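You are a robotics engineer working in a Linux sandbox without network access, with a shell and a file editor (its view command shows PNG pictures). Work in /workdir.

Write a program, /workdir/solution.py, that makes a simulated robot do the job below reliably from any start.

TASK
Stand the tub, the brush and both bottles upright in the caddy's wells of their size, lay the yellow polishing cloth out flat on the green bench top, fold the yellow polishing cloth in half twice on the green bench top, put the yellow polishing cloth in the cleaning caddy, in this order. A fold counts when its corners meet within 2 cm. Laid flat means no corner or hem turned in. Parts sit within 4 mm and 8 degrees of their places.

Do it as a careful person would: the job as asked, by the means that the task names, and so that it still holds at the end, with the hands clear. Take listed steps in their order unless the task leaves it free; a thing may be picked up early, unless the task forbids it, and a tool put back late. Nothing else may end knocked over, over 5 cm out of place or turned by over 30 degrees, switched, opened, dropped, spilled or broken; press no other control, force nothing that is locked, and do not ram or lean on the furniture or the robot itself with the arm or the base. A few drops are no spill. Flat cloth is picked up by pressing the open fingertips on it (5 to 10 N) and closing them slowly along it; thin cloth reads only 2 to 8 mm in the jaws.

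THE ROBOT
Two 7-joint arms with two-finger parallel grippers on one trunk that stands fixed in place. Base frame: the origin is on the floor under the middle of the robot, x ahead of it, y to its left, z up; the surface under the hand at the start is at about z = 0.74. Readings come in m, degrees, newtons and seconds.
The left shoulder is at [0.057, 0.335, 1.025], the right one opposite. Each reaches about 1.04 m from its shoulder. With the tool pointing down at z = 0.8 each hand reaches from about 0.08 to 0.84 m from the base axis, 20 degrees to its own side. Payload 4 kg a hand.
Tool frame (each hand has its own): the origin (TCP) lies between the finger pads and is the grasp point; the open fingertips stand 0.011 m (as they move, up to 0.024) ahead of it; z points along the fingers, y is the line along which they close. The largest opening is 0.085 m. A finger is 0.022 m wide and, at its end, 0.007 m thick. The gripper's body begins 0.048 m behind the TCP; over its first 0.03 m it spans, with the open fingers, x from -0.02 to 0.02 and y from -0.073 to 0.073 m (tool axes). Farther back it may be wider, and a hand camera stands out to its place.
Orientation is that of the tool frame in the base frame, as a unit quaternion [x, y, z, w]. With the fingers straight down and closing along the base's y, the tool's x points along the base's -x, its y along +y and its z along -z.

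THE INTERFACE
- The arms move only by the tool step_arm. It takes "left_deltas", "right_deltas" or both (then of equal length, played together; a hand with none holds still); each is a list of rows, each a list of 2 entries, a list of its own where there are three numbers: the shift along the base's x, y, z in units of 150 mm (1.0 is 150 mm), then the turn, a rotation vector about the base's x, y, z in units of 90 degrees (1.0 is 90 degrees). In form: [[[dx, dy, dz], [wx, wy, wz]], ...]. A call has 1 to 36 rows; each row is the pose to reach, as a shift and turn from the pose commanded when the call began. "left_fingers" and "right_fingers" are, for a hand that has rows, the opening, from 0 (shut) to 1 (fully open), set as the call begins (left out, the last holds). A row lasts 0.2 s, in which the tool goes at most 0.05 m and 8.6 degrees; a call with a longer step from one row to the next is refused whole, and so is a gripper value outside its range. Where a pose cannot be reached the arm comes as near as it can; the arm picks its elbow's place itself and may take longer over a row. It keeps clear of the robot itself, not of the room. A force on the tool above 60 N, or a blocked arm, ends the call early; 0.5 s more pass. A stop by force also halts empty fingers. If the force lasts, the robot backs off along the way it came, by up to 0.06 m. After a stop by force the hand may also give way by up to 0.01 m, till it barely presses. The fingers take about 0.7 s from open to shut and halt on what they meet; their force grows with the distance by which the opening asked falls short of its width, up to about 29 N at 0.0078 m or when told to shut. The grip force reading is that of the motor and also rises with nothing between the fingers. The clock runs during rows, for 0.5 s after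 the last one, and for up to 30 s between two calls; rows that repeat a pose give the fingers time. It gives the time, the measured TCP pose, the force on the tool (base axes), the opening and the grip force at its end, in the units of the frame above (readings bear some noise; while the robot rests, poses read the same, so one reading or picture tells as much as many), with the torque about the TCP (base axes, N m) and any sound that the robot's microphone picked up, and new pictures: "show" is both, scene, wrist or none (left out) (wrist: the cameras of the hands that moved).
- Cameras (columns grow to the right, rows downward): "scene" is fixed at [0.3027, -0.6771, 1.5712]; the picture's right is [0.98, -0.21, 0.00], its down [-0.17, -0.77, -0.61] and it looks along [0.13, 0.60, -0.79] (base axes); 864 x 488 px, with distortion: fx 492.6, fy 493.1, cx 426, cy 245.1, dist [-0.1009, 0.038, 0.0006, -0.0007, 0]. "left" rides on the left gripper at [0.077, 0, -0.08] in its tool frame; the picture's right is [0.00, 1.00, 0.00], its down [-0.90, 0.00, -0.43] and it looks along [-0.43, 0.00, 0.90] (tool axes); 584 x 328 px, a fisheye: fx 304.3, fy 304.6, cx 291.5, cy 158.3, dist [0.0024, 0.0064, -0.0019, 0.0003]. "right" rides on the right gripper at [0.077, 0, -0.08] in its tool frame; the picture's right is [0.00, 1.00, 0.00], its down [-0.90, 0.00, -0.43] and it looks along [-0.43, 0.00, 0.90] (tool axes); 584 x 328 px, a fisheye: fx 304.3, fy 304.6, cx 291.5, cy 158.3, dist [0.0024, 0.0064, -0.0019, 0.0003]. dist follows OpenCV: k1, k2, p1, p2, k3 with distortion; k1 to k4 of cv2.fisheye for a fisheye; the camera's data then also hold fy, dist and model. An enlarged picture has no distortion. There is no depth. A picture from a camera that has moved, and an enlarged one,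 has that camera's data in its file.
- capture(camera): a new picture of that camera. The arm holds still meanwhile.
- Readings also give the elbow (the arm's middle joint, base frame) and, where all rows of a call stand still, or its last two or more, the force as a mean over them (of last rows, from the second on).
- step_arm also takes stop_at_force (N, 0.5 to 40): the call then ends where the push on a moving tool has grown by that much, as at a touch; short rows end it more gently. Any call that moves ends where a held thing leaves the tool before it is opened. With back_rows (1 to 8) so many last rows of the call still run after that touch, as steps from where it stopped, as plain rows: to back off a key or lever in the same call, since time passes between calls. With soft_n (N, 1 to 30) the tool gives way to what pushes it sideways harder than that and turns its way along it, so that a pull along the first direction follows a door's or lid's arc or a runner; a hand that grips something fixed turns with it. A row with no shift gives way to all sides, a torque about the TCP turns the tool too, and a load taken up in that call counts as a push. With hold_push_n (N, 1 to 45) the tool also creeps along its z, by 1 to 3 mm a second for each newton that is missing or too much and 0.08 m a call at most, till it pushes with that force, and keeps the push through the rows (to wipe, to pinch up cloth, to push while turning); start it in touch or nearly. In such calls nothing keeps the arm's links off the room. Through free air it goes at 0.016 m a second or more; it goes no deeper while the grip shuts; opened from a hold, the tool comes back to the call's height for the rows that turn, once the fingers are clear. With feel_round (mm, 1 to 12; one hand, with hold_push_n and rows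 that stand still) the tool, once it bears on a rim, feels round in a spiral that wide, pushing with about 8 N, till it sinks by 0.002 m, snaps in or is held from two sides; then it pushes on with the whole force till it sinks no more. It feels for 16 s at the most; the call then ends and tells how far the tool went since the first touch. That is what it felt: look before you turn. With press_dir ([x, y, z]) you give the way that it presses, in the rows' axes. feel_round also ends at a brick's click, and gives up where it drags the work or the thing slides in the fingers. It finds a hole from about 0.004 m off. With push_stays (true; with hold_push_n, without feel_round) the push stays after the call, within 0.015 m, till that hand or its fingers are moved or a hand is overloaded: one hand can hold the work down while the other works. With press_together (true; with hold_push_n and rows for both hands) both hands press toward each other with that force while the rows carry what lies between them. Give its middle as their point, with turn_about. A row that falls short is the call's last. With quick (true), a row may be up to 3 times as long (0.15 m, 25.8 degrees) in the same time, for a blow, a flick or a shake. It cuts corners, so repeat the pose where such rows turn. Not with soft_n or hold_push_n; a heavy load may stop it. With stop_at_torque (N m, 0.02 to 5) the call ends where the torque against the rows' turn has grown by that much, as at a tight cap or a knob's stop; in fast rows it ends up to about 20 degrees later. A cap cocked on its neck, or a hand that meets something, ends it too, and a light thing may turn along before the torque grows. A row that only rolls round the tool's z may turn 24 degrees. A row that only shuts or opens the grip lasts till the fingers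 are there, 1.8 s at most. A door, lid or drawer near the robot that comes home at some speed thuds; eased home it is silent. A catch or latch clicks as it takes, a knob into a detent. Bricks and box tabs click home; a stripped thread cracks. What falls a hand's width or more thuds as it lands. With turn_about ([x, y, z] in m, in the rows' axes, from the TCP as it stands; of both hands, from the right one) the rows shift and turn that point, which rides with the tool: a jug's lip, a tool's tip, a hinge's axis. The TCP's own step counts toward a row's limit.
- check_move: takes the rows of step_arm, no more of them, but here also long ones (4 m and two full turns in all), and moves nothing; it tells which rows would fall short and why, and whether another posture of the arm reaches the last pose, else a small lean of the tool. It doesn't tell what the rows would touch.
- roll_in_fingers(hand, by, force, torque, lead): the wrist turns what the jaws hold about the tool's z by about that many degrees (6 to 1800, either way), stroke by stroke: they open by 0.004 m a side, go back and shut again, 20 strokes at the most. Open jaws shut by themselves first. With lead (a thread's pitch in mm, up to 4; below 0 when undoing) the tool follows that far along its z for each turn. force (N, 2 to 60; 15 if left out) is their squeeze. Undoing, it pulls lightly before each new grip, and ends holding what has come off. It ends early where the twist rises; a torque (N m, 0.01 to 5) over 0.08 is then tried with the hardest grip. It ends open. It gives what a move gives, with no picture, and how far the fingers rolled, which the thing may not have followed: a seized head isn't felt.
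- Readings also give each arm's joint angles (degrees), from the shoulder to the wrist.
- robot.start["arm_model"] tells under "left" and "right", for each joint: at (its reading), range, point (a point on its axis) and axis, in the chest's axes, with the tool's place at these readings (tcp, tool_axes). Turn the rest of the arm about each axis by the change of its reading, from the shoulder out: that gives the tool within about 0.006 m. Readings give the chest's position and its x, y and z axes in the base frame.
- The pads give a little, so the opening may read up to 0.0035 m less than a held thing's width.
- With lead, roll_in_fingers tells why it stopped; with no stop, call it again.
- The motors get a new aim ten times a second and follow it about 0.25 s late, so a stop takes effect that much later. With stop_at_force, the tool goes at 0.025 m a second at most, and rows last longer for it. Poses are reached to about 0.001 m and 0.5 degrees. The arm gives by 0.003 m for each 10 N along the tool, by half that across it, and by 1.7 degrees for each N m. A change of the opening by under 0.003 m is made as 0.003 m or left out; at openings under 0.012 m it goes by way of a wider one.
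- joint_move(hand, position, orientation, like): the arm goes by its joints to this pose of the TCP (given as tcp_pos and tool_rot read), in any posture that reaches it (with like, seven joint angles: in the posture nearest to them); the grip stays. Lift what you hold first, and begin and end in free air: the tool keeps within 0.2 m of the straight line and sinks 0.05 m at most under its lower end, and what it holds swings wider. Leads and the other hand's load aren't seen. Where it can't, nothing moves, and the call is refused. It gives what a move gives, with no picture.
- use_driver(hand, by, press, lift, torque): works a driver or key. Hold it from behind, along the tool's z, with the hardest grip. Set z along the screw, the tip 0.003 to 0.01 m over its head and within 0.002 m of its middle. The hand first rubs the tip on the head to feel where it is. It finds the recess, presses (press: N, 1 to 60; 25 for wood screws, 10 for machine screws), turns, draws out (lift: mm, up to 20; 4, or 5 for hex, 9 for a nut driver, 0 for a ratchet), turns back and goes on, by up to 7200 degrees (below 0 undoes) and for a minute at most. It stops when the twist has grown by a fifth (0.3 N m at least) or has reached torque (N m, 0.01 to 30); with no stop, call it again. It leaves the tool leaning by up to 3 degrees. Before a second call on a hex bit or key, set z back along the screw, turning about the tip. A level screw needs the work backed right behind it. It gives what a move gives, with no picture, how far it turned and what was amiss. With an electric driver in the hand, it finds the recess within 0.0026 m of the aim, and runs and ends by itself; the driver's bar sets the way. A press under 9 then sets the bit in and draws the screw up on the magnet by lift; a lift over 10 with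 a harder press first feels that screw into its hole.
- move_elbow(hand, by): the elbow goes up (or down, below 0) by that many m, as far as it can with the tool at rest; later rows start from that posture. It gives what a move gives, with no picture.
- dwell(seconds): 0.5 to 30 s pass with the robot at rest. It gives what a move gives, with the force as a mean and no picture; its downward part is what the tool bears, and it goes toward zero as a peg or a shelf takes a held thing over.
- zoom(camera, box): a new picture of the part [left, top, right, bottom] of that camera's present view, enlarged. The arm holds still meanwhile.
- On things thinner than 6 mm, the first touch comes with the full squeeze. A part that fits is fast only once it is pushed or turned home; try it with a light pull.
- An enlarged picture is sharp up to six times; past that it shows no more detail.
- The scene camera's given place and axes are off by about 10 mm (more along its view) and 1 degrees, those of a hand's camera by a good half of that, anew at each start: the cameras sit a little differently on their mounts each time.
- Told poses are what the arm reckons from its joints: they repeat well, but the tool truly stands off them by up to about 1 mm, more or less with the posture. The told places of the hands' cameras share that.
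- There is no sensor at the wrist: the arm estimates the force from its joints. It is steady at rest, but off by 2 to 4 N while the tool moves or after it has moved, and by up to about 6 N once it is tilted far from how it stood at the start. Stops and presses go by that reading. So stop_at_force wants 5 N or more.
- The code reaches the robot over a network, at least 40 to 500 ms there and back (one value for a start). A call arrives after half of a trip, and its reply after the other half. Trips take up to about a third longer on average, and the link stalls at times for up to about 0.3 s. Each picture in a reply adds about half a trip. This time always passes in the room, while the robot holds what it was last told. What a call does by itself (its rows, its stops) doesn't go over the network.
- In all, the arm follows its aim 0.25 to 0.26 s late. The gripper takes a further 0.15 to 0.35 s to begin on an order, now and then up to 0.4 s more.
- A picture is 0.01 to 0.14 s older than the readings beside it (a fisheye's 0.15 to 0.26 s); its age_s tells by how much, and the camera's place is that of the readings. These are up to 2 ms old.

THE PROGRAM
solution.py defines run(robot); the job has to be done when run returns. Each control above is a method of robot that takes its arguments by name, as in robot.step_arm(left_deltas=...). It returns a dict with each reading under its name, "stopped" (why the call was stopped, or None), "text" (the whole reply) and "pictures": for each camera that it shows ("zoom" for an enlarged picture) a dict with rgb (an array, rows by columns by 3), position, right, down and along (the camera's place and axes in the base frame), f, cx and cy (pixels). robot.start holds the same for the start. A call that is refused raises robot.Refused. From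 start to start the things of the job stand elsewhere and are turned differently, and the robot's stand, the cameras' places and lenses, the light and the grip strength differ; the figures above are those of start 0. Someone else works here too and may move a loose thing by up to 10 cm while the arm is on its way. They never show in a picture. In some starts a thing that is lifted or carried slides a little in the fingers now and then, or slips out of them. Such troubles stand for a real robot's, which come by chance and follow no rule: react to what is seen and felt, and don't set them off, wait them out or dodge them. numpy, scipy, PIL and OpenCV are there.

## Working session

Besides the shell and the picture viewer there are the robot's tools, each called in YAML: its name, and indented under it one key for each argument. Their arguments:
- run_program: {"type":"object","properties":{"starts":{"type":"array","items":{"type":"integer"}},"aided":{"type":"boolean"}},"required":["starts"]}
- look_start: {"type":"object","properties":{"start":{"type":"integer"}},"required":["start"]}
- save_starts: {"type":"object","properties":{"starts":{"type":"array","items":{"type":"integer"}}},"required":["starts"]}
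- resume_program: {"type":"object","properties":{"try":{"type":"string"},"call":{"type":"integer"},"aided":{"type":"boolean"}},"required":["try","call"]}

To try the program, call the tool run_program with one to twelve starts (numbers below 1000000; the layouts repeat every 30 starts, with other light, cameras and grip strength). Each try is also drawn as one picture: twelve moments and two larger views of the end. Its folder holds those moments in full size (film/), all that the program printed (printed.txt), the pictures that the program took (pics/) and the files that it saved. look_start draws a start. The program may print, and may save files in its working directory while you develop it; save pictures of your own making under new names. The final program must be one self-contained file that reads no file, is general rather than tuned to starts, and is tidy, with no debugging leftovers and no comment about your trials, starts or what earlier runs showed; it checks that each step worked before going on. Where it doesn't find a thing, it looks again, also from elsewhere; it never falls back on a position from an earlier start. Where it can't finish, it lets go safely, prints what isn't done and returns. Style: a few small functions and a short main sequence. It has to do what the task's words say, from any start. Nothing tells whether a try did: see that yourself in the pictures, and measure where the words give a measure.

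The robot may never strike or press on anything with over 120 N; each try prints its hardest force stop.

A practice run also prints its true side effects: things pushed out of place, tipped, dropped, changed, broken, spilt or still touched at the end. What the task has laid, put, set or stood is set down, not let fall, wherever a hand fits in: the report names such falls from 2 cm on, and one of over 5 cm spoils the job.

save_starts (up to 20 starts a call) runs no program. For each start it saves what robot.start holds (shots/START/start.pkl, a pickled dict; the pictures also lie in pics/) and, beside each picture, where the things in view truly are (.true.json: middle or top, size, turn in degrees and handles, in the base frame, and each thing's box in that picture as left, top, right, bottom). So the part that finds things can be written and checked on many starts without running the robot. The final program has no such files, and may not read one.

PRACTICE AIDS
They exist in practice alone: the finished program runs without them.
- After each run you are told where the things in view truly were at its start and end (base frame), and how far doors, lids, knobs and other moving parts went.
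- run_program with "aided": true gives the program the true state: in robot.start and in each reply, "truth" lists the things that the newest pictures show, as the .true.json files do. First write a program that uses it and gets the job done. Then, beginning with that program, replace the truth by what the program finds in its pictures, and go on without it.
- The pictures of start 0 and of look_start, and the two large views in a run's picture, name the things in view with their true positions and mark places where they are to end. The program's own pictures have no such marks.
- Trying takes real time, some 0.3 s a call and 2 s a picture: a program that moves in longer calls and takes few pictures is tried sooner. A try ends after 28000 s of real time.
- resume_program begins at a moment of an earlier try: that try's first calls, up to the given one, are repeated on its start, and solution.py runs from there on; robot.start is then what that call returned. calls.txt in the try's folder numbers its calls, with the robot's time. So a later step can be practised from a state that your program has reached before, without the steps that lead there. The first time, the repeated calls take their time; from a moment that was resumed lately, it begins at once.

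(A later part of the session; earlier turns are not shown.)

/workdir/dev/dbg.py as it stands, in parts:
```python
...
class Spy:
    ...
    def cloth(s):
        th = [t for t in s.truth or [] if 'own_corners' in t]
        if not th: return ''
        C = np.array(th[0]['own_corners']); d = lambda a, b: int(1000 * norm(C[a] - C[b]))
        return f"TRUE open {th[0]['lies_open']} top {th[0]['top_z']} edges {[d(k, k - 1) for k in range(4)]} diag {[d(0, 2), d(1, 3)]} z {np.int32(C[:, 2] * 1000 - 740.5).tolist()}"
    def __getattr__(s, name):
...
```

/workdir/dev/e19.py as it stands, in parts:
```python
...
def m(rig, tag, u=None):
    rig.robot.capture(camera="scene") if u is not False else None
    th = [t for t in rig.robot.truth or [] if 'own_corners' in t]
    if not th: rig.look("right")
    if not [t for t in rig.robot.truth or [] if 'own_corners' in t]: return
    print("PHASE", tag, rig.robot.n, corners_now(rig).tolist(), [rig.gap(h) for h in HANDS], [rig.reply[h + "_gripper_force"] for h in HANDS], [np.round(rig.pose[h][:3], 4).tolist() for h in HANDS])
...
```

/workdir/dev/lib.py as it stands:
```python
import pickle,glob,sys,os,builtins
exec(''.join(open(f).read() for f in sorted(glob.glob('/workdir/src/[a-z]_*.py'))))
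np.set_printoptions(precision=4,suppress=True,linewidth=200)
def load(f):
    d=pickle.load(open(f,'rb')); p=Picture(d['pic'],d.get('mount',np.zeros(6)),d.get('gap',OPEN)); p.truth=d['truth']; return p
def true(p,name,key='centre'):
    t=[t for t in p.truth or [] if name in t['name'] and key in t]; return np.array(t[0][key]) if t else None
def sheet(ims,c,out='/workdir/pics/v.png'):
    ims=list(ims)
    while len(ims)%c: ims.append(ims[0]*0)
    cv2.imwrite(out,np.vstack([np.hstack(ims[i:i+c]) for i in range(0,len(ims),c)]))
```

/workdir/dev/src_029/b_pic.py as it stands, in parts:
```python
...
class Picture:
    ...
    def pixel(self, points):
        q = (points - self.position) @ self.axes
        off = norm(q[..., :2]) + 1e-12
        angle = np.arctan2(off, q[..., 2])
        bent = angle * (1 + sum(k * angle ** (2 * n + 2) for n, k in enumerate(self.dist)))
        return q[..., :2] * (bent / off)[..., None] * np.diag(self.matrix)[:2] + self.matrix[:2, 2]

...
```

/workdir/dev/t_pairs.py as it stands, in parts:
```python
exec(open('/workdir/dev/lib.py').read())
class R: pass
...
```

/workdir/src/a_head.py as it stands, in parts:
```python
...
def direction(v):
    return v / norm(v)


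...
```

View /workdir/pics/v.png

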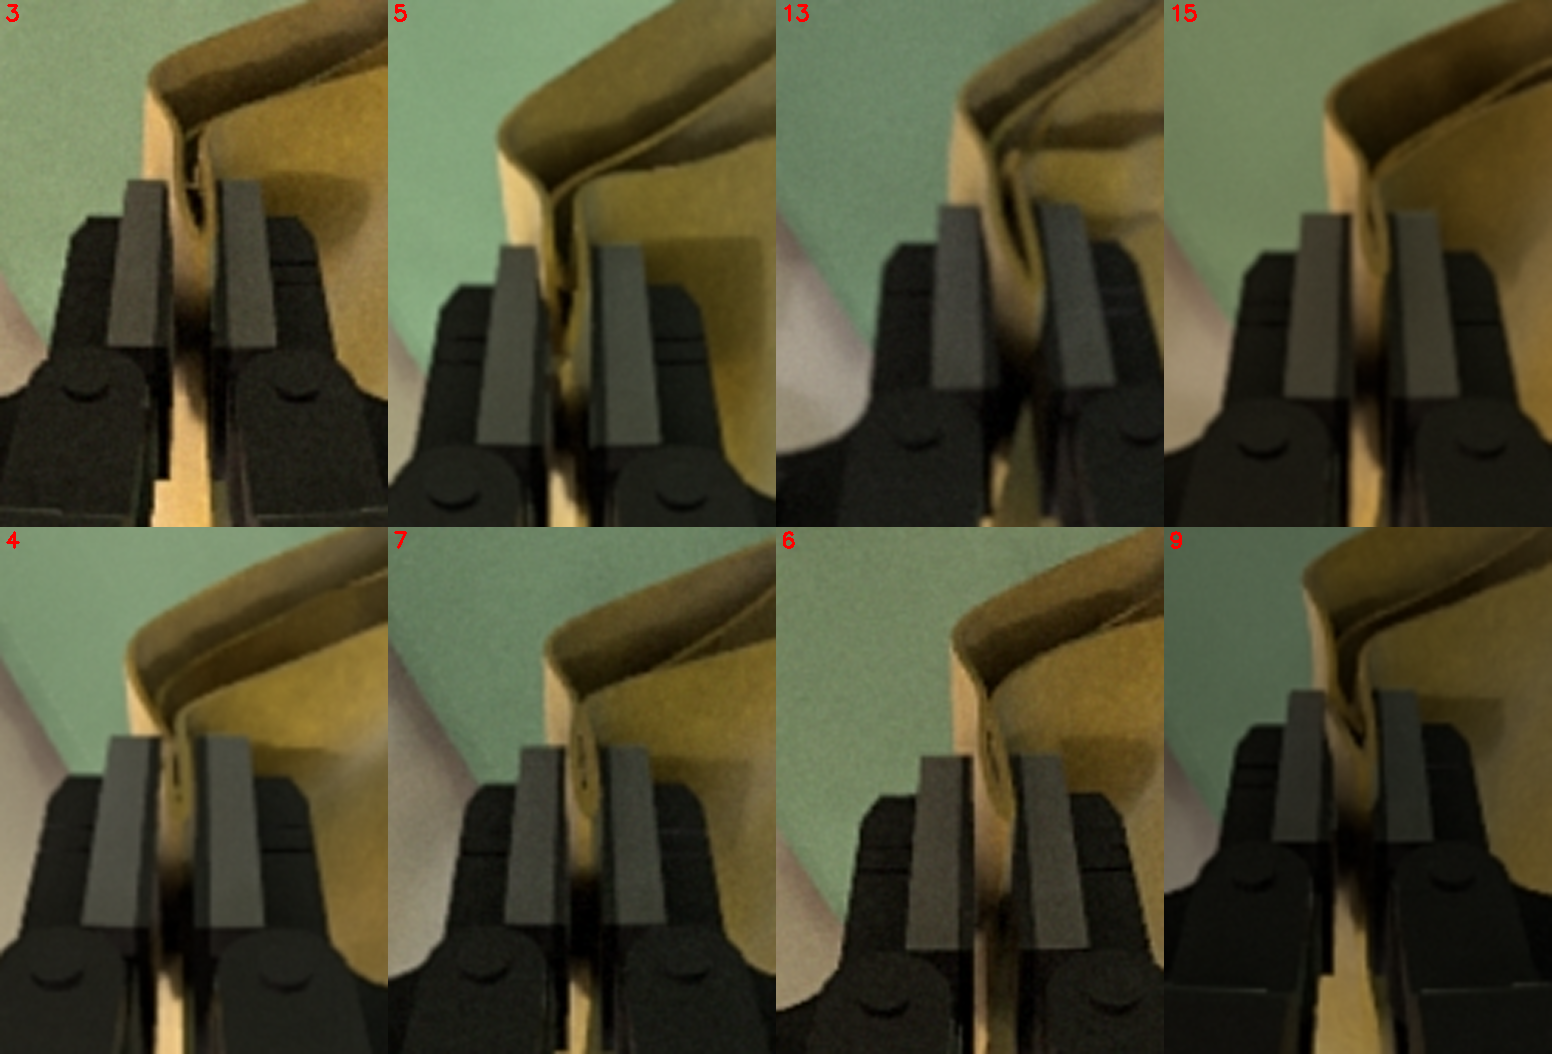

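```bash
cd /workdir; f=runs/016_start4/solution.py; grep -n "^def " $f | tr '\n' ' '; awk '/^def (pinch|fold2|fold_2|second|run)/,/^$/' $f | cut -c1-240 | head -70; for d in runs/016_start*; do echo "${d#*start}: $(grep -h '^RESULT' $d/log.txt | grep -v 'pass\|flat\|lay' | cut -c8-110 | tr '\n' '|' | cut -c1-420)"; done
```

```text
7:def print(*a, flush=True, _p=print): _p(*a, file=_log, flush=True) 10:def unit(deg): return np.array([np.cos(np.radians(deg)), np.sin(np.radians(deg))]) 11:def angle(v): return np.degrees(np.arctan2(v[1], v[0])) 12:def nrm(v): return v / np.linalg.norm(v) 13:def perp(v): return np.array([-v[1], v[0]]) 14:def nearest(a, mid, period=180): return (a - mid + period / 2) % period - period / 2 + mid 15:def rotation(q): return Rot.from_euler('ZXY', [q[3], q[5], -q[4]], degrees=True) * DOWN 16:def pose(p, heading=0., pitch=0., roll=0.): return np.array([*p, heading, pitch, roll], float) 17:def leaned(q, lean): return q + [0, 0, 0, 0, np.dot(lean, unit(q[3])), np.dot(lean, unit(q[3] + 90))] 18:def tcp(q): return q[:3] - TIP * rotation(q).apply([0, 0, 1]) 19:def wrist_span(h, q): return np.linalg.norm(q[:3] - .3335 * rotation(q).apply([0, 0, 1]) - SHOULDER[h]) 20:def reachable(h, q, level=False): 26:def short(gap): return .013 * (gap / .085) ** 2.6 27:def mm(v): return (np.asarray(v) * 1000).round().astype(int).tolist() 78:def cloth_truth(rep): 82:def view(xy, height, heading=0, tilt=0): 86:def press(r, gaps, push, shift=(0,), tag='shut', hold=0): 88:def land(r, spots, gap, push, thick=.0045): 94:def pinch(r, spots, gap=.04, push=7, thick=.0045): 97:def carry(r, way, turn=0, step=.035, tag='', slack=.002, pitch=None, **kw): 106:def pair_angle(r): return angle(r.cmd['left'][:2] - r.cmd['right'][:2]) 107:def pair_mid(r): return (r.cmd['left'][:2] + r.cmd['right'][:2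]) / 2 110:def which(robot): return min(STARTS.items(), key=lambda kv: np.linalg.norm(np.subtract(kv[0], robot.start['left_tcp_pos'][:2])))[1] 111:def look(r, name, xy, height=.47): 115:def drag(r, end, d, L, travel, lean0, lean1, zrel, step, pitch=None): 119:def lay(r, xn, yc, d, L): 126:def edge_pass(r, C, d, xn, yc, name): 136:def iron(r, C, d, z): 144:def release(r, gap=.03): 147:def drape(r, end, d, travel, lean0, lean1, zrel, turn, L, name): 153:def is_flat(r): 157:def spread(C3): return mm(max(np.linalg.norm(a - b) for a in C3 for b in C3)) 158:def outline(r): return np.array(r.cloth['corners'])[:, :2] 159:def side(r, d): 162:def offsets(C, d): C = C - C.mean(0); return mm(-C[:, :2] @ d), mm(C[:, :2] @ perp(d)), mm(C[:, 2]) 163:def run(robot): 166:def job(robot): def pinch(r, spots, gap=.04, push=7, thick=.0045):
    land(r, spots, gap, push, thick); press(r, 0, push)
    r.shift(HANDS, [0, 0, .012], gaps={h: 0 for h in HANDS}, tag='held')
def carry(r, way, turn=0, step=.035, tag='', slack=.002, pitch=None, **kw):
    """way: (x, y, z, lean_x, lean_y) of the middle between the hands; the pair turns by `turn` degrees on the way to the second point"""
    m = pair_mid(r); ways = {}
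    way = [np.r_[w, np.zeros(5 - len(w)), turn * (k > 0)] for k, w in enumerate(way)]
    if turn: way[1:2] = np.linspace(way[0], way[1], int(abs(turn) // 12) + 2)[1:]
    for h in HANDS:
        o = r.cmd[h][:2] - m; d = np.linalg.norm(o) - slack / 2
        ways[h] = [leaned(pose([*(w[:2] + d * unit(angle(o) + w[5])), w[2]], r.cmd[h][3] + w[5], (pitch or {}).get(h, 0)), w[3:5]) for w in way]
    return r.move(ways, step=step, tag=tag, **kw)
def pair_angle(r): return angle(r.cmd['left'][:2] - r.cmd['right'][:2])
def pair_mid(r): return (r.cmd['left'][:2] + r.cmd['right'][:2]) / 2

def run(robot):
    try: job(robot)
    except SystemExit: print('RESULT gave up')
def job(robot):
    r = R(robot); st = which(robot)
    #    fold 2 (gap, second gap, final gap, end lean), transfer (spine, inner)
    V = {3: (.07, 0, .0045, 45, 2, .04), 5: (.085, 0, 0, 45, 1, .03), 6: (.085, .065, 0, 45, 1, .04), 7: (.085, .065, 0, 45, 2, .05),
         8: (.07, 0, .0045, 45, 1, .035), 9: (.085, 0, .0045, 45, 2, .045), 11: (.085, .065, 0, 45, 1, .03), 13: (.07, .07, 0, 45, 1, .04),
         24: (.085, 0, .0045, 45, 1, .035), 15: (.07, .07, 0, 30, 2, .04), 4: (.07, 0, .0045, 30, 1, .045), 23: (.085, .06, .0045, 45, 2, .06)}[st]
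    fgap, gap2, final, lean1, spine, inner = V; print('RESULT', V); d = 1
    ctr = np.array(cloth_truth(robot.start)['centre'])
    caddy = [t for t in robot.start['truth'] if t['name'] == 'cleaning caddy' and 'top' in t][0]['top']
    r.home('left', PARK['left']); r.home('right', view(ctr[:2] - [.03, 0], .34))
    C = r.pic('right', 'heap')
    pinch(r, {'left': (C[1, :2] + np.array([-.92, -.38]) * .018, -68), 'right': (C[2, :2] + np.array([.7, .7]) * .022, -45)}, .04)
    ye = caddy[1] - .18; yc = ye - .05 - .155; xn = max(.335, ctr[0] - .185)
    r.move({h: [r.cmd[h] + .12 * UP, pose([xn + .1, yc + S[h] * .10, 1.09], 0, 10)] for h in HANDS}, step=.04, tag='lift')
    r.move({h: r.cmd[h] + [0, S[h] * .055, 0, 0, 0, 0] for h in HANDS}, step=.005, stop_at_force=5, tag='stretch')
    r.move({h: r.cmd[h] - [0, S[h] * .003, 0, 0, 0, 0] for h in HANDS})
    C = r.pic('right', 'hang0'); print('RESULT span', r.grips(), mm(r.cmd['left'][1] - r.cmd['right'][1]), mm(1.09 - C[:, 2]))
    lay(r, xn + .01 * d, yc, d, .25)
    C = look(r, 'pass1', (xn + .155, yc))
    for k in (2, 3):
        if is_flat(r): break
        d = -d; C = edge_pass(r, C, d, xn, yc, 'pass%d' % k)
    else:
        if not is_flat(r): return
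    iron(r, C, d, .7435); C = look(r, 'ironed', (xn + .155, yc)); is_flat(r)
    caddy = ([t for t in r.truth if t['name'] == 'cleaning caddy' and 'top' in t] + [{'top': caddy}])[0]['top']; ye = caddy[1] - .18
    o = np.argsort(C[:, 1]); a, b = side(r, unit(90)).mean(0), side(r, unit(-90)).mean(0); u = nrm(b - a); hd = angle(u)
    if np.linalg.norm((C - np.roll(C, 1, 0))[:, :2], axis=1).min() > .303: b, a = C[o[:2], :2].mean(0), C[o[2:], :2].mean(0)
    pinch(r, {'left': (a + u * .014, hd), 'right': (b - u * .014, hd)}, .04)
    drape(r, (max(.45, ctr[0] + .02), ye - .11), unit(70), .26, 20, 0, .014, -20 - hd, .14, 'hang1')
    C3 = look(r, 'fold1', (ctr[0], ye - .18), .42); C = C3[:, :2]
    print('RESULT fold1', *offsets(C3[o[:2]] * 2, unit(70)), *offsets(C3[o[2:]] * 2, unit(70)), r.cloth['top_z'])
    if np.linalg.norm(C3[o[0]] - C3[o[1]]) + np.linalg.norm(C3[o[2]] - C3[o[3]]) > .07: return
    Q = side(r, unit(70)); e = Q.mean(0); m = side(r, unit(-110)).mean(0)
    u = nrm(Q[0] - Q[1]); u *= np.sign(u[0]); v = perp(u); hd = angle(u); m = e - v * np.dot(e - m, v)
    land(r, {'left': (e - v * .016, hd + 90), 'right': (m + v * .015, hd - 90)}, fgap, 8, .005)
    if gap2:
        press(r, .025, 8, tag='step'); r.shift(HANDS, [0, 0, .008], tag='step')
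        r.shift(HANDS, [0, 0, -short(gap2) * .7], gaps={h: gap2 for h in HANDS}, hold=2, tag='step'); r.pic('right', 'ridge')
        press(r, None, 8, tag='press', hold=5)
    press(r, final, 8); r.shift(HANDS, [0, 0, .012], tag='held')
    C3 = r.pic('right', 'held2z', [231, 170, 351, 290]); print('RESULT held2', r.grips(), mm((C3[:, :2] - C) @ u))
    D = unit(135); L = .16 - (fgap + max(gap2 - .025, 0)) / 2; end = np.array([max(.49, ctr[0] - .03), ye - .21])
    drape(r, end, D, L + .09, 40, lean1, .02, 45 - pair_angle(r), L, 'hang2')
    C3 = look(r, 'fold2', end - D * .05, .33); C = C3[:, :2]
    print('RESULT fold2', spread(C3), *offsets(C3, D), r.cloth['top_z'])
    if spread(C3) > .05: return
    F = D if spine == 2 else unit(45); a, b = side(r, F); v = nrm(a - b); u = perp(v) * -np.sign(perp(v) @ F); hd = angle(v); G = inner + .009
    pitch = None if spine == 2 else {'left': 10, 'right': -15}
    land(r, {'left': (a - v * .018 + u * (inner - G / 2), hd - 180 * (spine == 1), (pitch or {}).get('left', 0)), 'right': (b + v * .018 + u * (inner - G / 2), hd - 180, (pitch or {}).get('right', 0))}, G, 10, .007)
    steps = int(round((G - .012) / .008)); dg = (G - .012) / steps
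    for k in range(steps): press(r, G - (k + 1) * dg, 10, u * dg / 2, 'step', 2)
11: (0.085, 0.065, 0, 45, 1, 0.03)|span 11.2/22 2.4/23 256 [261, -12, 25, 201]|hang 2.4/23 2.4/22 [-7, 278, 282, -3]|hang1 2.4/23 2.9/4 [137, 140, 139, 135]|fold1 [0, 0] [-1, 1] [2, -2] [3, -3] [3, -3] [2, -2] 0.751|held2 12.0/22 4.3/22 [49, 49, -29, -33]|hang2 10.8/20 4.3/23 [111, 109, 137, 114]|fold2 41 [-15, -12, 23, 4] [6, 2, -10, 3] [0, 0, 0, 2] 0.763|
13: (0.07, 0.07, 0, 45, 1, 0.04)|span 11.2/23 2.8/23 235 [261, 1, 27, 207]|hang 2.4/23 2.8/6 [0, 277, 280, -4]|hang1 2.4/23 2.8/3 [133, 137, 141, 138]|fold1 [-4, 4] [-2, 2] [0, 0] [-6, 6] [-3, 3] [0, 0] 0.754|held2 4.6/23 7.7/15 [44, 42, -44, -46]|hang2 4.6/23 4.6/22 [127, 130, 113, 86]|fold2 35 [4, 9, -1, -13] [-3, -17, 8, 11] [0, 1, 1, -1] 0.77|
15: (0.07, 0.07, 0, 30, 2, 0.04)|span 11.1/23 2.2/23 247 [261, 2, 22, 219]|hang 2.2/23 2.2/23 [0, 274, 264, 13]|hang1 2.2/23 1.9/23 [134, 137, 129, 133]|fold1 [-8, 8] [-32, 32] [4, -4] [-3, 3] [-16, 16] [0, 0] 0.761|held2 4.8/10 5.2/4 [43, 36, -28, -38]|hang2 4.1/23 4.8/3 [124, 126, 143, 96]|fold2 57 [-13, -5, 30, -12] [21, 1, -16, -5] [0, -2, 1, 1] 0.768|
23: (0.085, 0.06, 0.0045, 45, 2, 0.06)|span 2.4/43 2.4/43 245 [258, -20, 17, 197]|hang 2.4/43 2.4/43 [0, 278, 284, -2]|hang1 2.8/6 2.8/11 [137, 139, 143, 135]|fold1 [-3, 3] [1, -1] [-1, 1] [-6, 6] [-3, 3] [0, 0] 0.754|held2 4.9/11 5.6/7 [50, 50, -46, -47]|hang2 4.6/11 5.6/6 [115, 110, 111, 104]|fold2 13 [-5, -1, 4, 2] [4, -3, -1, 1] [-4, -5, 4, 3] 0.76|
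24: (0.085, 0, 0.0045, 45, 1, 0.035)|span 2.8/23 2.0/23 250 [257, 15, 31, 214]|hang 2.4/23 2.4/23 [-5, 276, 280, -2]|hang1 2.4/22 2.4/23 [136, 139, 138, 134]|fold1 [5, -5] [-3, 3] [0, 0] [5, -5] [1, -1] [2, -2] 0.754|held2 5.6/5 4.8/17 [34, 34, -33, -37]|hang2 5.2/4 4.8/17 [129, 130, 118, 115]|fold2 11 [-5, 1, 2, 2] [2, -3, 2, 0] [-3, -3, 2, 5] 0.757|
3: (0.07, 0, 0.0045, 45, 2, 0.04)|span 10.8/26 1.9/27 195 [257, 1, 18, 200]|hang 2.9/27 2.4/26 [-22, 269, 280, -3]|hang 2.4/27 2.4/27 [282, -19, -2, 279]|hang1 2.9/4 1.6/27 [136, 136, 154, 152]|fold1 [2, -2] [5, -5] [0, 0] [-4, 4] [-4, 4] [-4, 4] 0.753|held2 6.0/7 5.3/4 [34, 32, -27, -30]|hang2 6.0/6 13.9/0 [171, 167, 165, 160]|fold2 96 [-28, -6, 19, 15] [-28, -19, -10, 57] [-1, -1, -1, 3] 0.777|
4: (0.07, 0, 0.0045, 30, 1, 0.045)|span 10.5/33 2.4/33 250 [258, 1, 12, 196]|hang 2.4/33 2.4/33 [0, 273, 281, -3]|hang1 2.4/8 2.8/6 [134, 135, 142, 136]|fold1 [-5, 5] [2, -2] [1, -1] [-7, 7] [-2, 2] [0, 0] 0.76|held2 5.6/4 5.9/9 [36, 36, -29, -29]|hang2 5.3/4 5.6/8 [131, 129, 129, 121]|fold2 10 [-4, 0, 4, 0] [3, -5, -2, 3] [-3, 0, 2, 2] 0.766|
5: (0.085, 0, 0, 45, 1, 0.03)|span 2.4/43 1.5/43 250 [258, -2, 42, 219]|hang 2.4/43 2.4/42 [-1, 273, 281, -3]|hang1 2.9/6 2.9/11 [136, 136, 141, 135]|fold1 [-3, 3] [3, -3] [0, 0] [-3, 3] [-1, 1] [-1, 1] 0.752|held2 5.3/5 5.3/8 [33, 32, -32, -33]|hang2 5.3/5 5.3/8 [129, 128, 127, 117]|fold2 12 [-6, 0, 3, 4] [5, 0, -3, -1] [-2, 0, 0, 3] 0.761|
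6: (0.085, 0.065, 0, 45, 1, 0.04)|span 2.9/19 2.6/20 228 [258, -2, 25, 201]|hang 2.6/20 1.9/20 [-4, 248, 186, 96]|hang 2.6/20 2.6/20 [283, -26, 0, 282]|hang1 2.6/20 2.6/20 [136, 136, 142, 135]|fold1 [-1, 1] [4, -4] [2, -2] [-17, 17] [-16, 16] [-1, 1] 0.752|held2 4.5/19 11.2/19 [46, 44, -40, -42]|hang2 3.8/19 11.2/20 [114, 100, 127, 119]|fold2 30 [-12, -10, 11, 11] [10, -5, -2, -4] [-10, 3, 2, 4] 0.759|
7: (0.085, 0.065, 0, 45, 2, 0.05)|span 2.9/33 2.4/33 218 [258, -1, 16, 202]|hang 2.4/33 2.9/7 [1, 273, 285, -3]|hang1 2.9/4 2.9/10 [136, 133, 141, 135]|fold1 [-4, 4] [3, -3] [0, 0] [-4, 4] [-2, 2] [0, 0] 0.752|held2 11.5/30 10.3/33 [31, 37, -45, -46]|hang2 11.5/30 10.1/33 [132, 146, 146, 111]|fold2 65 [-18, 19, 19, -20] [20, -16, -28, 24] [-4, -2, 2, 4] 0.771|
8: (0.07, 0, 0.0045, 45, 1, 0.035)|span 2.4/39 2.0/39 255 [252, 8, 35, 217]|hang 2.0/38 2.4/39 [-4, 269, 280, -3]|hang1 2.4/10 2.7/8 [134, 128, 140, 136]|fold1 [-5, 5] [3, -3] [1, -1] [-11, 11] [2, -2] [-7, 7] 0.755|held2 5.6/6 4.8/6 [44, 50, -26, -29]|hang2 5.2/5 4.8/5 [127, 122, 124, 116]|fold2 15 [-7, -2, 5, 4] [6, -7, -1, 2] [-4, -1, 3, 2] 0.768|
9: (0.085, 0, 0.0045, 45, 2, 0.045)|span 2.2/35 1.5/34 251 [255, -2, 42, 219]|hang 2.2/36 3.0/3 [1, 274, 265, 8]|hang1 3.0/4 2.2/14 [141, 138, 140, 129]|fold1 [-1, 1] [4, -4] [0, 0] [-5, 5] [2, -2] [0, 0] 0.753|held2 5.2/3 4.1/17 [30, 26, -31, -33]|hang2 4.8/2 4.1/17 [128, 150, 120, 115]|fold2 50 [-12, 20, -4, -4] [13, -24, 6, 5] [-2, 5, -2, 0] 0.758|
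```

```bash
cd /workdir
cat > dev/t_cn.py <<'E'
# close-ups of one true corner: t_cn.py corner out files...
exec(open('/workdir/dev/lib.py').read())
k=int(sys.argv[1]); ims=[]
for f in sys.argv[3:]:
    P=load(f); C=true(P,'cloth','own_corners'); c=C[k,:2]+.02*direction(C[:,:2].mean(0)-C[k,:2]); g=(np.arange(260)-130)*.0004
    X,Y=np.meshgrid(c[0]-g,c[1]-g,indexing='ij'); uv=P.pixel(np.dstack([X,Y,X*0+.743])).astype(np.float32)
    im=cv2.remap(P.raw['rgb'][:,:,::-1],uv[...,0],uv[...,1],cv2.INTER_CUBIC)
    for j,q in enumerate(C): u=tuple(int(v) for v in ((c-q[:2])/.0004+130)[::-1]); cv2.circle(im,u,2,(255,0,0),-1); cv2.putText(im,str(j),u,0,.4,(255,0,0),1)
    cv2.putText(im,f.split('start')[-1][:-11],(4,14),0,.5,(0,0,255),1); ims.append(im)
n=int(sys.argv[2])
while len(ims)%n: ims.append(ims[0]*0)
cv2.imwrite('/workdir/pics/v.png',np.vstack([np.hstack(ims[i:i+n]) for i in range(0,len(ims),n)]))
E
python3 dev/t_cn.py 3 6 runs/031_start{3/002,5/002,6/002,7/003,8/003,23/002}_search.pkl runs/031_start{3/003,5/003,6/003,7/004,8/004,23/003}_search.pkl runs/031_start{3/007,5/007,6/007,7/008,8/008,9/007}_search.pkl
```

```text
(no output)
```

View /workdir/pics/v.png

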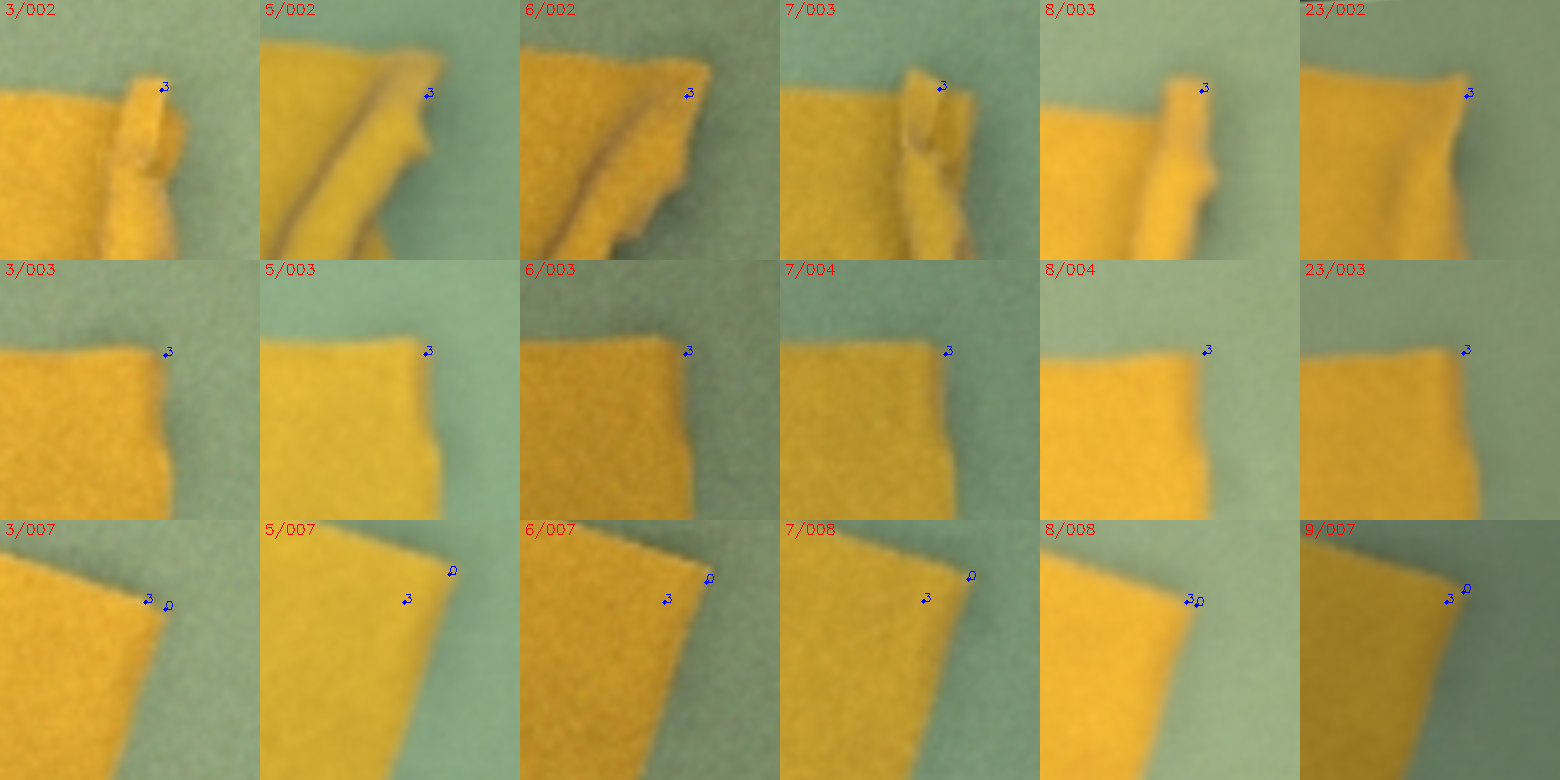

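```bash
cd /workdir; for d in runs/029_start*; do echo "${d#*start}: $(grep -h '^RESULT variant\|^RESULT pass1\|^RESULT spread\|^RESULT smooth\|span\|^Trying\|RESULT fold1' $d/log.txt | sed 's/RESULT //; s/TRUE open//; s/top.*edges/e/; s/diag.*z/z/; s/, /,/g' | tr -s ' ' | tr '\n' '|' | cut -c1-480)"; done | sort -k3; python3 dev/top.py pics/v.png 6 260 $(for s in 5 9 23 4 8 15 6 11 24; do n=$(grep "RESULT pass1" runs/029_start$s/log.txt | cut -d' ' -f3); ls runs/029_start$s/$(printf %03d $n)_*pkl;  n=$(grep "RESULT spread" runs/029_start$s/log.txt | head -1| cut -d' ' -f3); [ -n "$n" ] && ls runs/029_start$s/$(printf %03d $n)_*pkl; done 2>/dev/null)
```

```text
4: variant A| span 0.212 [0.0024,0.0028]|pass1 5 [245 289 324 313] [11 6 17 17] 0.87 e [251,315,306,269] z [0,0,6,0]|spread 6 [313 310 310 311] [2 3 2 8] 0.98 e [308,311,309,310] z [0,0,7,0]|smooth 7 [314 313 312 313] [2 3 2 5] 1.0 e [314,316,313,312] z [0,0,2,0]|fold1 11 [157 312 154 320] [1 0 6 4] 0.52 e [10,318,5,312] z [0,0,1,0]|Trying again a pose was out of reach|
8: variant A| span 0.215 [0.0016,0.0027]|pass1 4 [276 306 244 306] [ 5 4 8 34] 0.81 e [232,218,315,272] z [0,0,0,0]|spread 5 [309 311 311 306] [7 9 7 4] 0.99 e [309,299,298,309] z [12,2,0,0]|smooth 6 [308 311 313 308] [6 4 4 3] 1.0 e [312,307,310,311] z [10,0,0,0]|fold1 10 [152 312 156 310] [2 2 3 4] 0.52 e [314,4,311,5] z [0,2,1,0]|
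15: variant A| span 0.231 [0.0022,0.0022]|pass1 4 [307 309 312 312] [ 5 3 3 12] 0.97 e [301,314,301,305] z [1,0,15,0]|smooth 5 [313 306 310 315] [2 2 3 5] 0.99 e [313,313,304,314] z [1,0,12,0]|fold1 9 [310 154 321 157] [1 7 5 1] 0.52 e [9,315,8,317] z [5,0,0,1]|
7: variant B| span 0.243 [0.0024,0.0024]|pass1 4 [267 314 317 306] [ 6 6 13 8] 0.91 e [301,314,309,262] z [0,0,5,11]|spread 5 [312 310 313 313] [4 3 2 5] 1.0 e [312,314,312,309] z [0,0,5,0]|fold1 9 [156 312 154 316] [2 2 5 4] 0.51 e [10,317,5,314] z [3,0,0,4]|Trying again a pose was out of reach|
13: variant B| span 0.245 [0.0024,0.0024]|pass1 3 [250 322 315 295] [ 8 8 15 26] 0.89 e [253,313,308,291] z [0,0,5,0]|spread 4 [311 311 313 313] [4 3 3 5] 1.0 e [311,315,311,311] z [0,0,5,1]|fold1 8 [313 155 315 156] [1 4 4 1] 0.51 e [6,316,2,316] z [3,1,0,3]|
3: variant B| span 0.250 [0.0024,0.0024]|pass1 3 [258 318 317 302] [ 3 7 13 9] 0.91 e [300,314,313,252] z [0,0,4,23]|spread 4 [313 311 313 313] [2 3 3 4] 0.99 e [312,315,314,311] z [0,0,4,0]|fold1 8 [156 314 155 317] [1 1 4 4] 0.52 e [8,316,3,316] z [3,2,0,4]|
23: variant C| span 0.235 [0.0024,0.0028]|pass1 3 [255 299 284 309] [26 2 6 3] 0.84 e [306,254,250,290] z [0,13,31,0]|spread 4 [260 309 280 311] [3 3 4 5] 0.85 e [311,255,305,216] z [0,19,7,0]|spread 5 [260 309 281 310] [3 3 4 5] 0.85 e [310,254,304,216] z [0,19,7,0]|
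9: variant C| span 0.245 [0.0022,0.0022]|pass1 3 [306 308 313 310] [ 1 13 5 9] 0.97 e [309,300,291,293] z [2,0,12,0]|smooth 4 [311 302 305 311] [ 2 9 2 11] 0.97 e [311,294,294,303] z [2,0,4,0]|fold1 8 [157 306 153 314] [ 1 4 11 5] 0.51 e [8,296,15,312] z [13,2,0,11]|Trying again stopped in row 13 (right hand): the force on the tool passed its limit at 60 N (the readings are from after the stop); the commanded pose is now the measured one|
5: variant C| span 0.250 [0.0024,0.0024]|pass1 3 [309 312 313 310] [4 4 4 9] 0.98 e [311,313,308,289] z [0,0,7,0]|smooth 4 [311 306 309 308] [3 2 1 7] 0.97 e [310,312,312,305] z [0,0,3,0]|fold1 8 [157 306 154 316] [2 3 4 4] 0.51 e [8,315,7,312] z [10,0,0,11]|Trying again stopped in row 13 (right hand): the arm was blocked (hand on something outside); the commanded pose is now the measured one|
11: variant D|
24: variant D|
6: variant D| span 0.266 [0.0019,0.0026]|pass1 3 [311 310 309 305] [6 3 3 6] 0.97 e [296,311,304,308] z [0,0,11,0]|fold1 7 [156 313 152 316] [1 2 7 4] 0.51 e [7,313,6,315] z [3,0,0,1]|Trying again stopped in row 13 (right hand): the force on the tool passed its limit at 60 N (the readings are from after the stop); the commanded pose is now the measured one|
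```

View /workdir/pics/v.png

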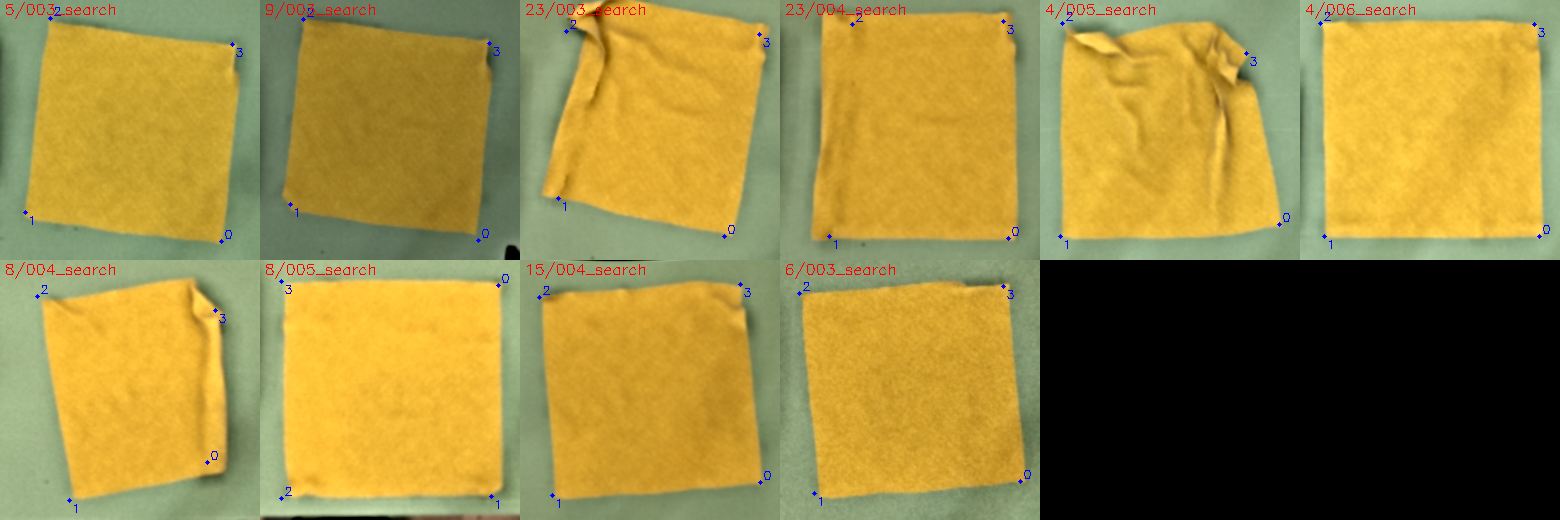

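```bash
cd /workdir; grep -n "def calibrate" -A28 src/b_pic.py src/d_items.py | cut -c1-190; grep -m1 -n "stow_items\|locate_caddy" runs/028_start105/log.txt | cut -c1-100; grep "calibrate" runs/028_start105/log.txt | tail -2 | cut -c1-100; grep -n "def locate_caddy" -A14 src/*.py | cut -c1-190;  grep -n "def search" -A22 src/*.py | cut -c1-190
```

```text
src/d_items.py:21:def calibrate(rig, hand):
src/d_items.py-22-    """Find the hand camera's true place on its mount by seeing the empty wells from all sides."""
src/d_items.py-23-    for _ in range(3):
src/d_items.py-24-        rig.caddy = search(rig, hand, rig.caddy.centre if rig.caddy else (0.5, 0.13), find_empty_caddy, "caddy")
src/d_items.py-25-        sightings = []
src/d_items.py-26-        for distance, heading, pitch in ((0.45, 0, 17.5), (0.26, 90, 0), (0.3, 0, 17.5), (0.26, -90, 0)):
src/d_items.py-27-            picture = rig.look(hand, viewpoint(hand, rig.caddy.place(0, -0.11), distance, heading, pitch))
src/d_items.py-28-            found = {item: find_well(picture, item.radius + PLAY, rig.caddy.well(item), 0.02) for item in ITEMS}
src/d_items.py-29-            sightings += [(picture.raw, item, picture.pixel(np.r_[xy, RIM])) for item, (xy, score) in found.items() if score > 0.75]
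src/d_items.py-30-        mount, misfit = fit_mount(sightings) if len(sightings) >= 14 else (None, np.inf)
src/d_items.py-31-        print("RESULT mount", hand, len(sightings), mount is not None and mount * [1000, 1000, 1000, 57.3, 57.3, 57.3], misfit)  # DEV
src/d_items.py-32-        if misfit < 1.5:
src/d_items.py-33-            rig.mount[hand] = mount
src/d_items.py-34-            return
src/d_items.py-35-    raise Trouble(f"the {hand} camera could not be calibrated")
src/d_items.py-36-
src/d_items.py-37-
src/d_items.py-38-def locate_item(rig, item, heading):
src/d_items.py-39-    """The exact place where the item stands, from two pictures of it."""
src/d_items.py-40-    near = search(rig, "left", rig.caddy.centre - [0.16, 0], lambda picture: spot_item(picture, item), item.name, 0.42, -8)
src/d_items.py-41-    pictures, planes = [], []
src/d_items.py-42-    for side in (-heading, heading):
src/d_items.py-43-        pictures.append(rig.look("left", reachable("left", pose(near + 0.045 * unit(side), GRASP_Z + HOVER, side), True)))
src/d_items.py-44-        near = spot_item(pictures[-1], item)
src/d_items.py-45-        if near is None:
src/d_items.py-46-            raise Trouble(f"the {item.name} was no longer there")
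src/d_items.py-47-        normal = across(direction(near - pictures[-1].position[:2]))
src/d_items.py-48-        planes.append((normal, normal @ near))
src/d_items.py-49-    near = np.linalg.solve(*zip(*planes))
111:#93 331s t=207.4 ['search', 'locate_caddy'] s | l [0.4499 0.104  1.1607] F[1.5,0.3,-0.6] g44.4/0
#23 97s t=70.7 ['calibrate'] s | l [ 0.4993 -0.0072  0.9078] F[0.7,0.2,-0.2] g85.2/0 q[10,53,-59,74,
#24 pic 10 left ['calibrate'] [[0.512, -0.31, 0.741], [0.522, -0.216, 0.741], [0.355, -0.304, 0.741]
src/d_items.py:17:def locate_caddy(rig):
src/d_items.py-18-    rig.caddy = search(rig, "left", rig.caddy.centre, lambda picture: find_caddy(picture, rig.caddy.turn), "caddy", gap=None)
src/d_items.py-19-
src/d_items.py-20-
src/d_items.py-21-def calibrate(rig, hand):
src/d_items.py-22-    """Find the hand camera's true place on its mount by seeing the empty wells from all sides."""
src/d_items.py-23-    for _ in range(3):
src/d_items.py-24-        rig.caddy = search(rig, hand, rig.caddy.centre if rig.caddy else (0.5, 0.13), find_empty_caddy, "caddy")
src/d_items.py-25-        sightings = []
src/d_items.py-26-        for distance, heading, pitch in ((0.45, 0, 17.5), (0.26, 90, 0), (0.3, 0, 17.5), (0.26, -90, 0)):
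src/d_items.py-27-            picture = rig.look(hand, viewpoint(hand, rig.caddy.place(0, -0.11), distance, heading, pitch))
src/d_items.py-28-            found = {item: find_well(picture, item.radius + PLAY, rig.caddy.well(item), 0.02) for item in ITEMS}
src/d_items.py-29-            sightings += [(picture.raw, item, picture.pixel(np.r_[xy, RIM])) for item, (xy, score) in found.items() if score > 0.75]
src/d_items.py-30-        mount, misfit = fit_mount(sightings) if len(sightings) >= 14 else (None, np.inf)
src/d_items.py-31-        print("RESULT mount", hand, len(sightings), mount is not None and mount * [1000, 1000, 1000, 57.3, 57.3, 57.3], misfit)  # DEV
src/d_items.py:7:def search(rig, hand, around, find, what, distance=0.52, pitch=17.5, gap=OPEN):
src/d_items.py-8-    """What `find` makes of the first picture in which it finds anything, trying several viewpoints."""
src/d_items.py-9-    rig.park(OTHER[hand])
src/d_items.py-10-    for shift, heading in (((0, 0), 0), ((0.1, 0), 0), ((0, -0.1), -60), ((0, 0.1), 60), ((-0.08, 0), 0), ((0.15, 0), -90)):
src/d_items.py-11-        found = find(rig.look(hand, viewpoint(hand, np.add(around, shift), distance, heading, pitch), gap=gap, wait=3))
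src/d_items.py-12-        if found is not None:
src/d_items.py-13-            return found
src/d_items.py-14-    raise Trouble(f"the {what} was not found")
src/d_items.py-15-
src/d_items.py-16-
src/d_items.py-17-def locate_caddy(rig):
src/d_items.py-18-    rig.caddy = search(rig, "left", rig.caddy.centre, lambda picture: find_caddy(picture, rig.caddy.turn), "caddy", gap=None)
src/d_items.py-19-
src/d_items.py-20-
src/d_items.py-21-def calibrate(rig, hand):
src/d_items.py-22-    """Find the hand camera's true place on its mount by seeing the empty wells from all sides."""
src/d_items.py-23-    for _ in range(3):
src/d_items.py-24-        rig.caddy = search(rig, hand, rig.caddy.centre if rig.caddy else (0.5, 0.13), find_empty_caddy, "caddy")
src/d_items.py-25-        sightings = []
src/d_items.py-26-        for distance, heading, pitch in ((0.45, 0, 17.5), (0.26, 90, 0), (0.3, 0, 17.5), (0.26, -90, 0)):
src/d_items.py-27-            picture = rig.look(hand, viewpoint(hand, rig.caddy.place(0, -0.11), distance, heading, pitch))
src/d_items.py-28-            found = {item: find_well(picture, item.radius + PLAY, rig.caddy.well(item), 0.02) for item in ITEMS}
src/d_items.py-29-            sightings += [(picture.raw, item, picture.pixel(np.r_[xy, RIM])) for item, (xy, score) in found.items() if score > 0.75]
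```

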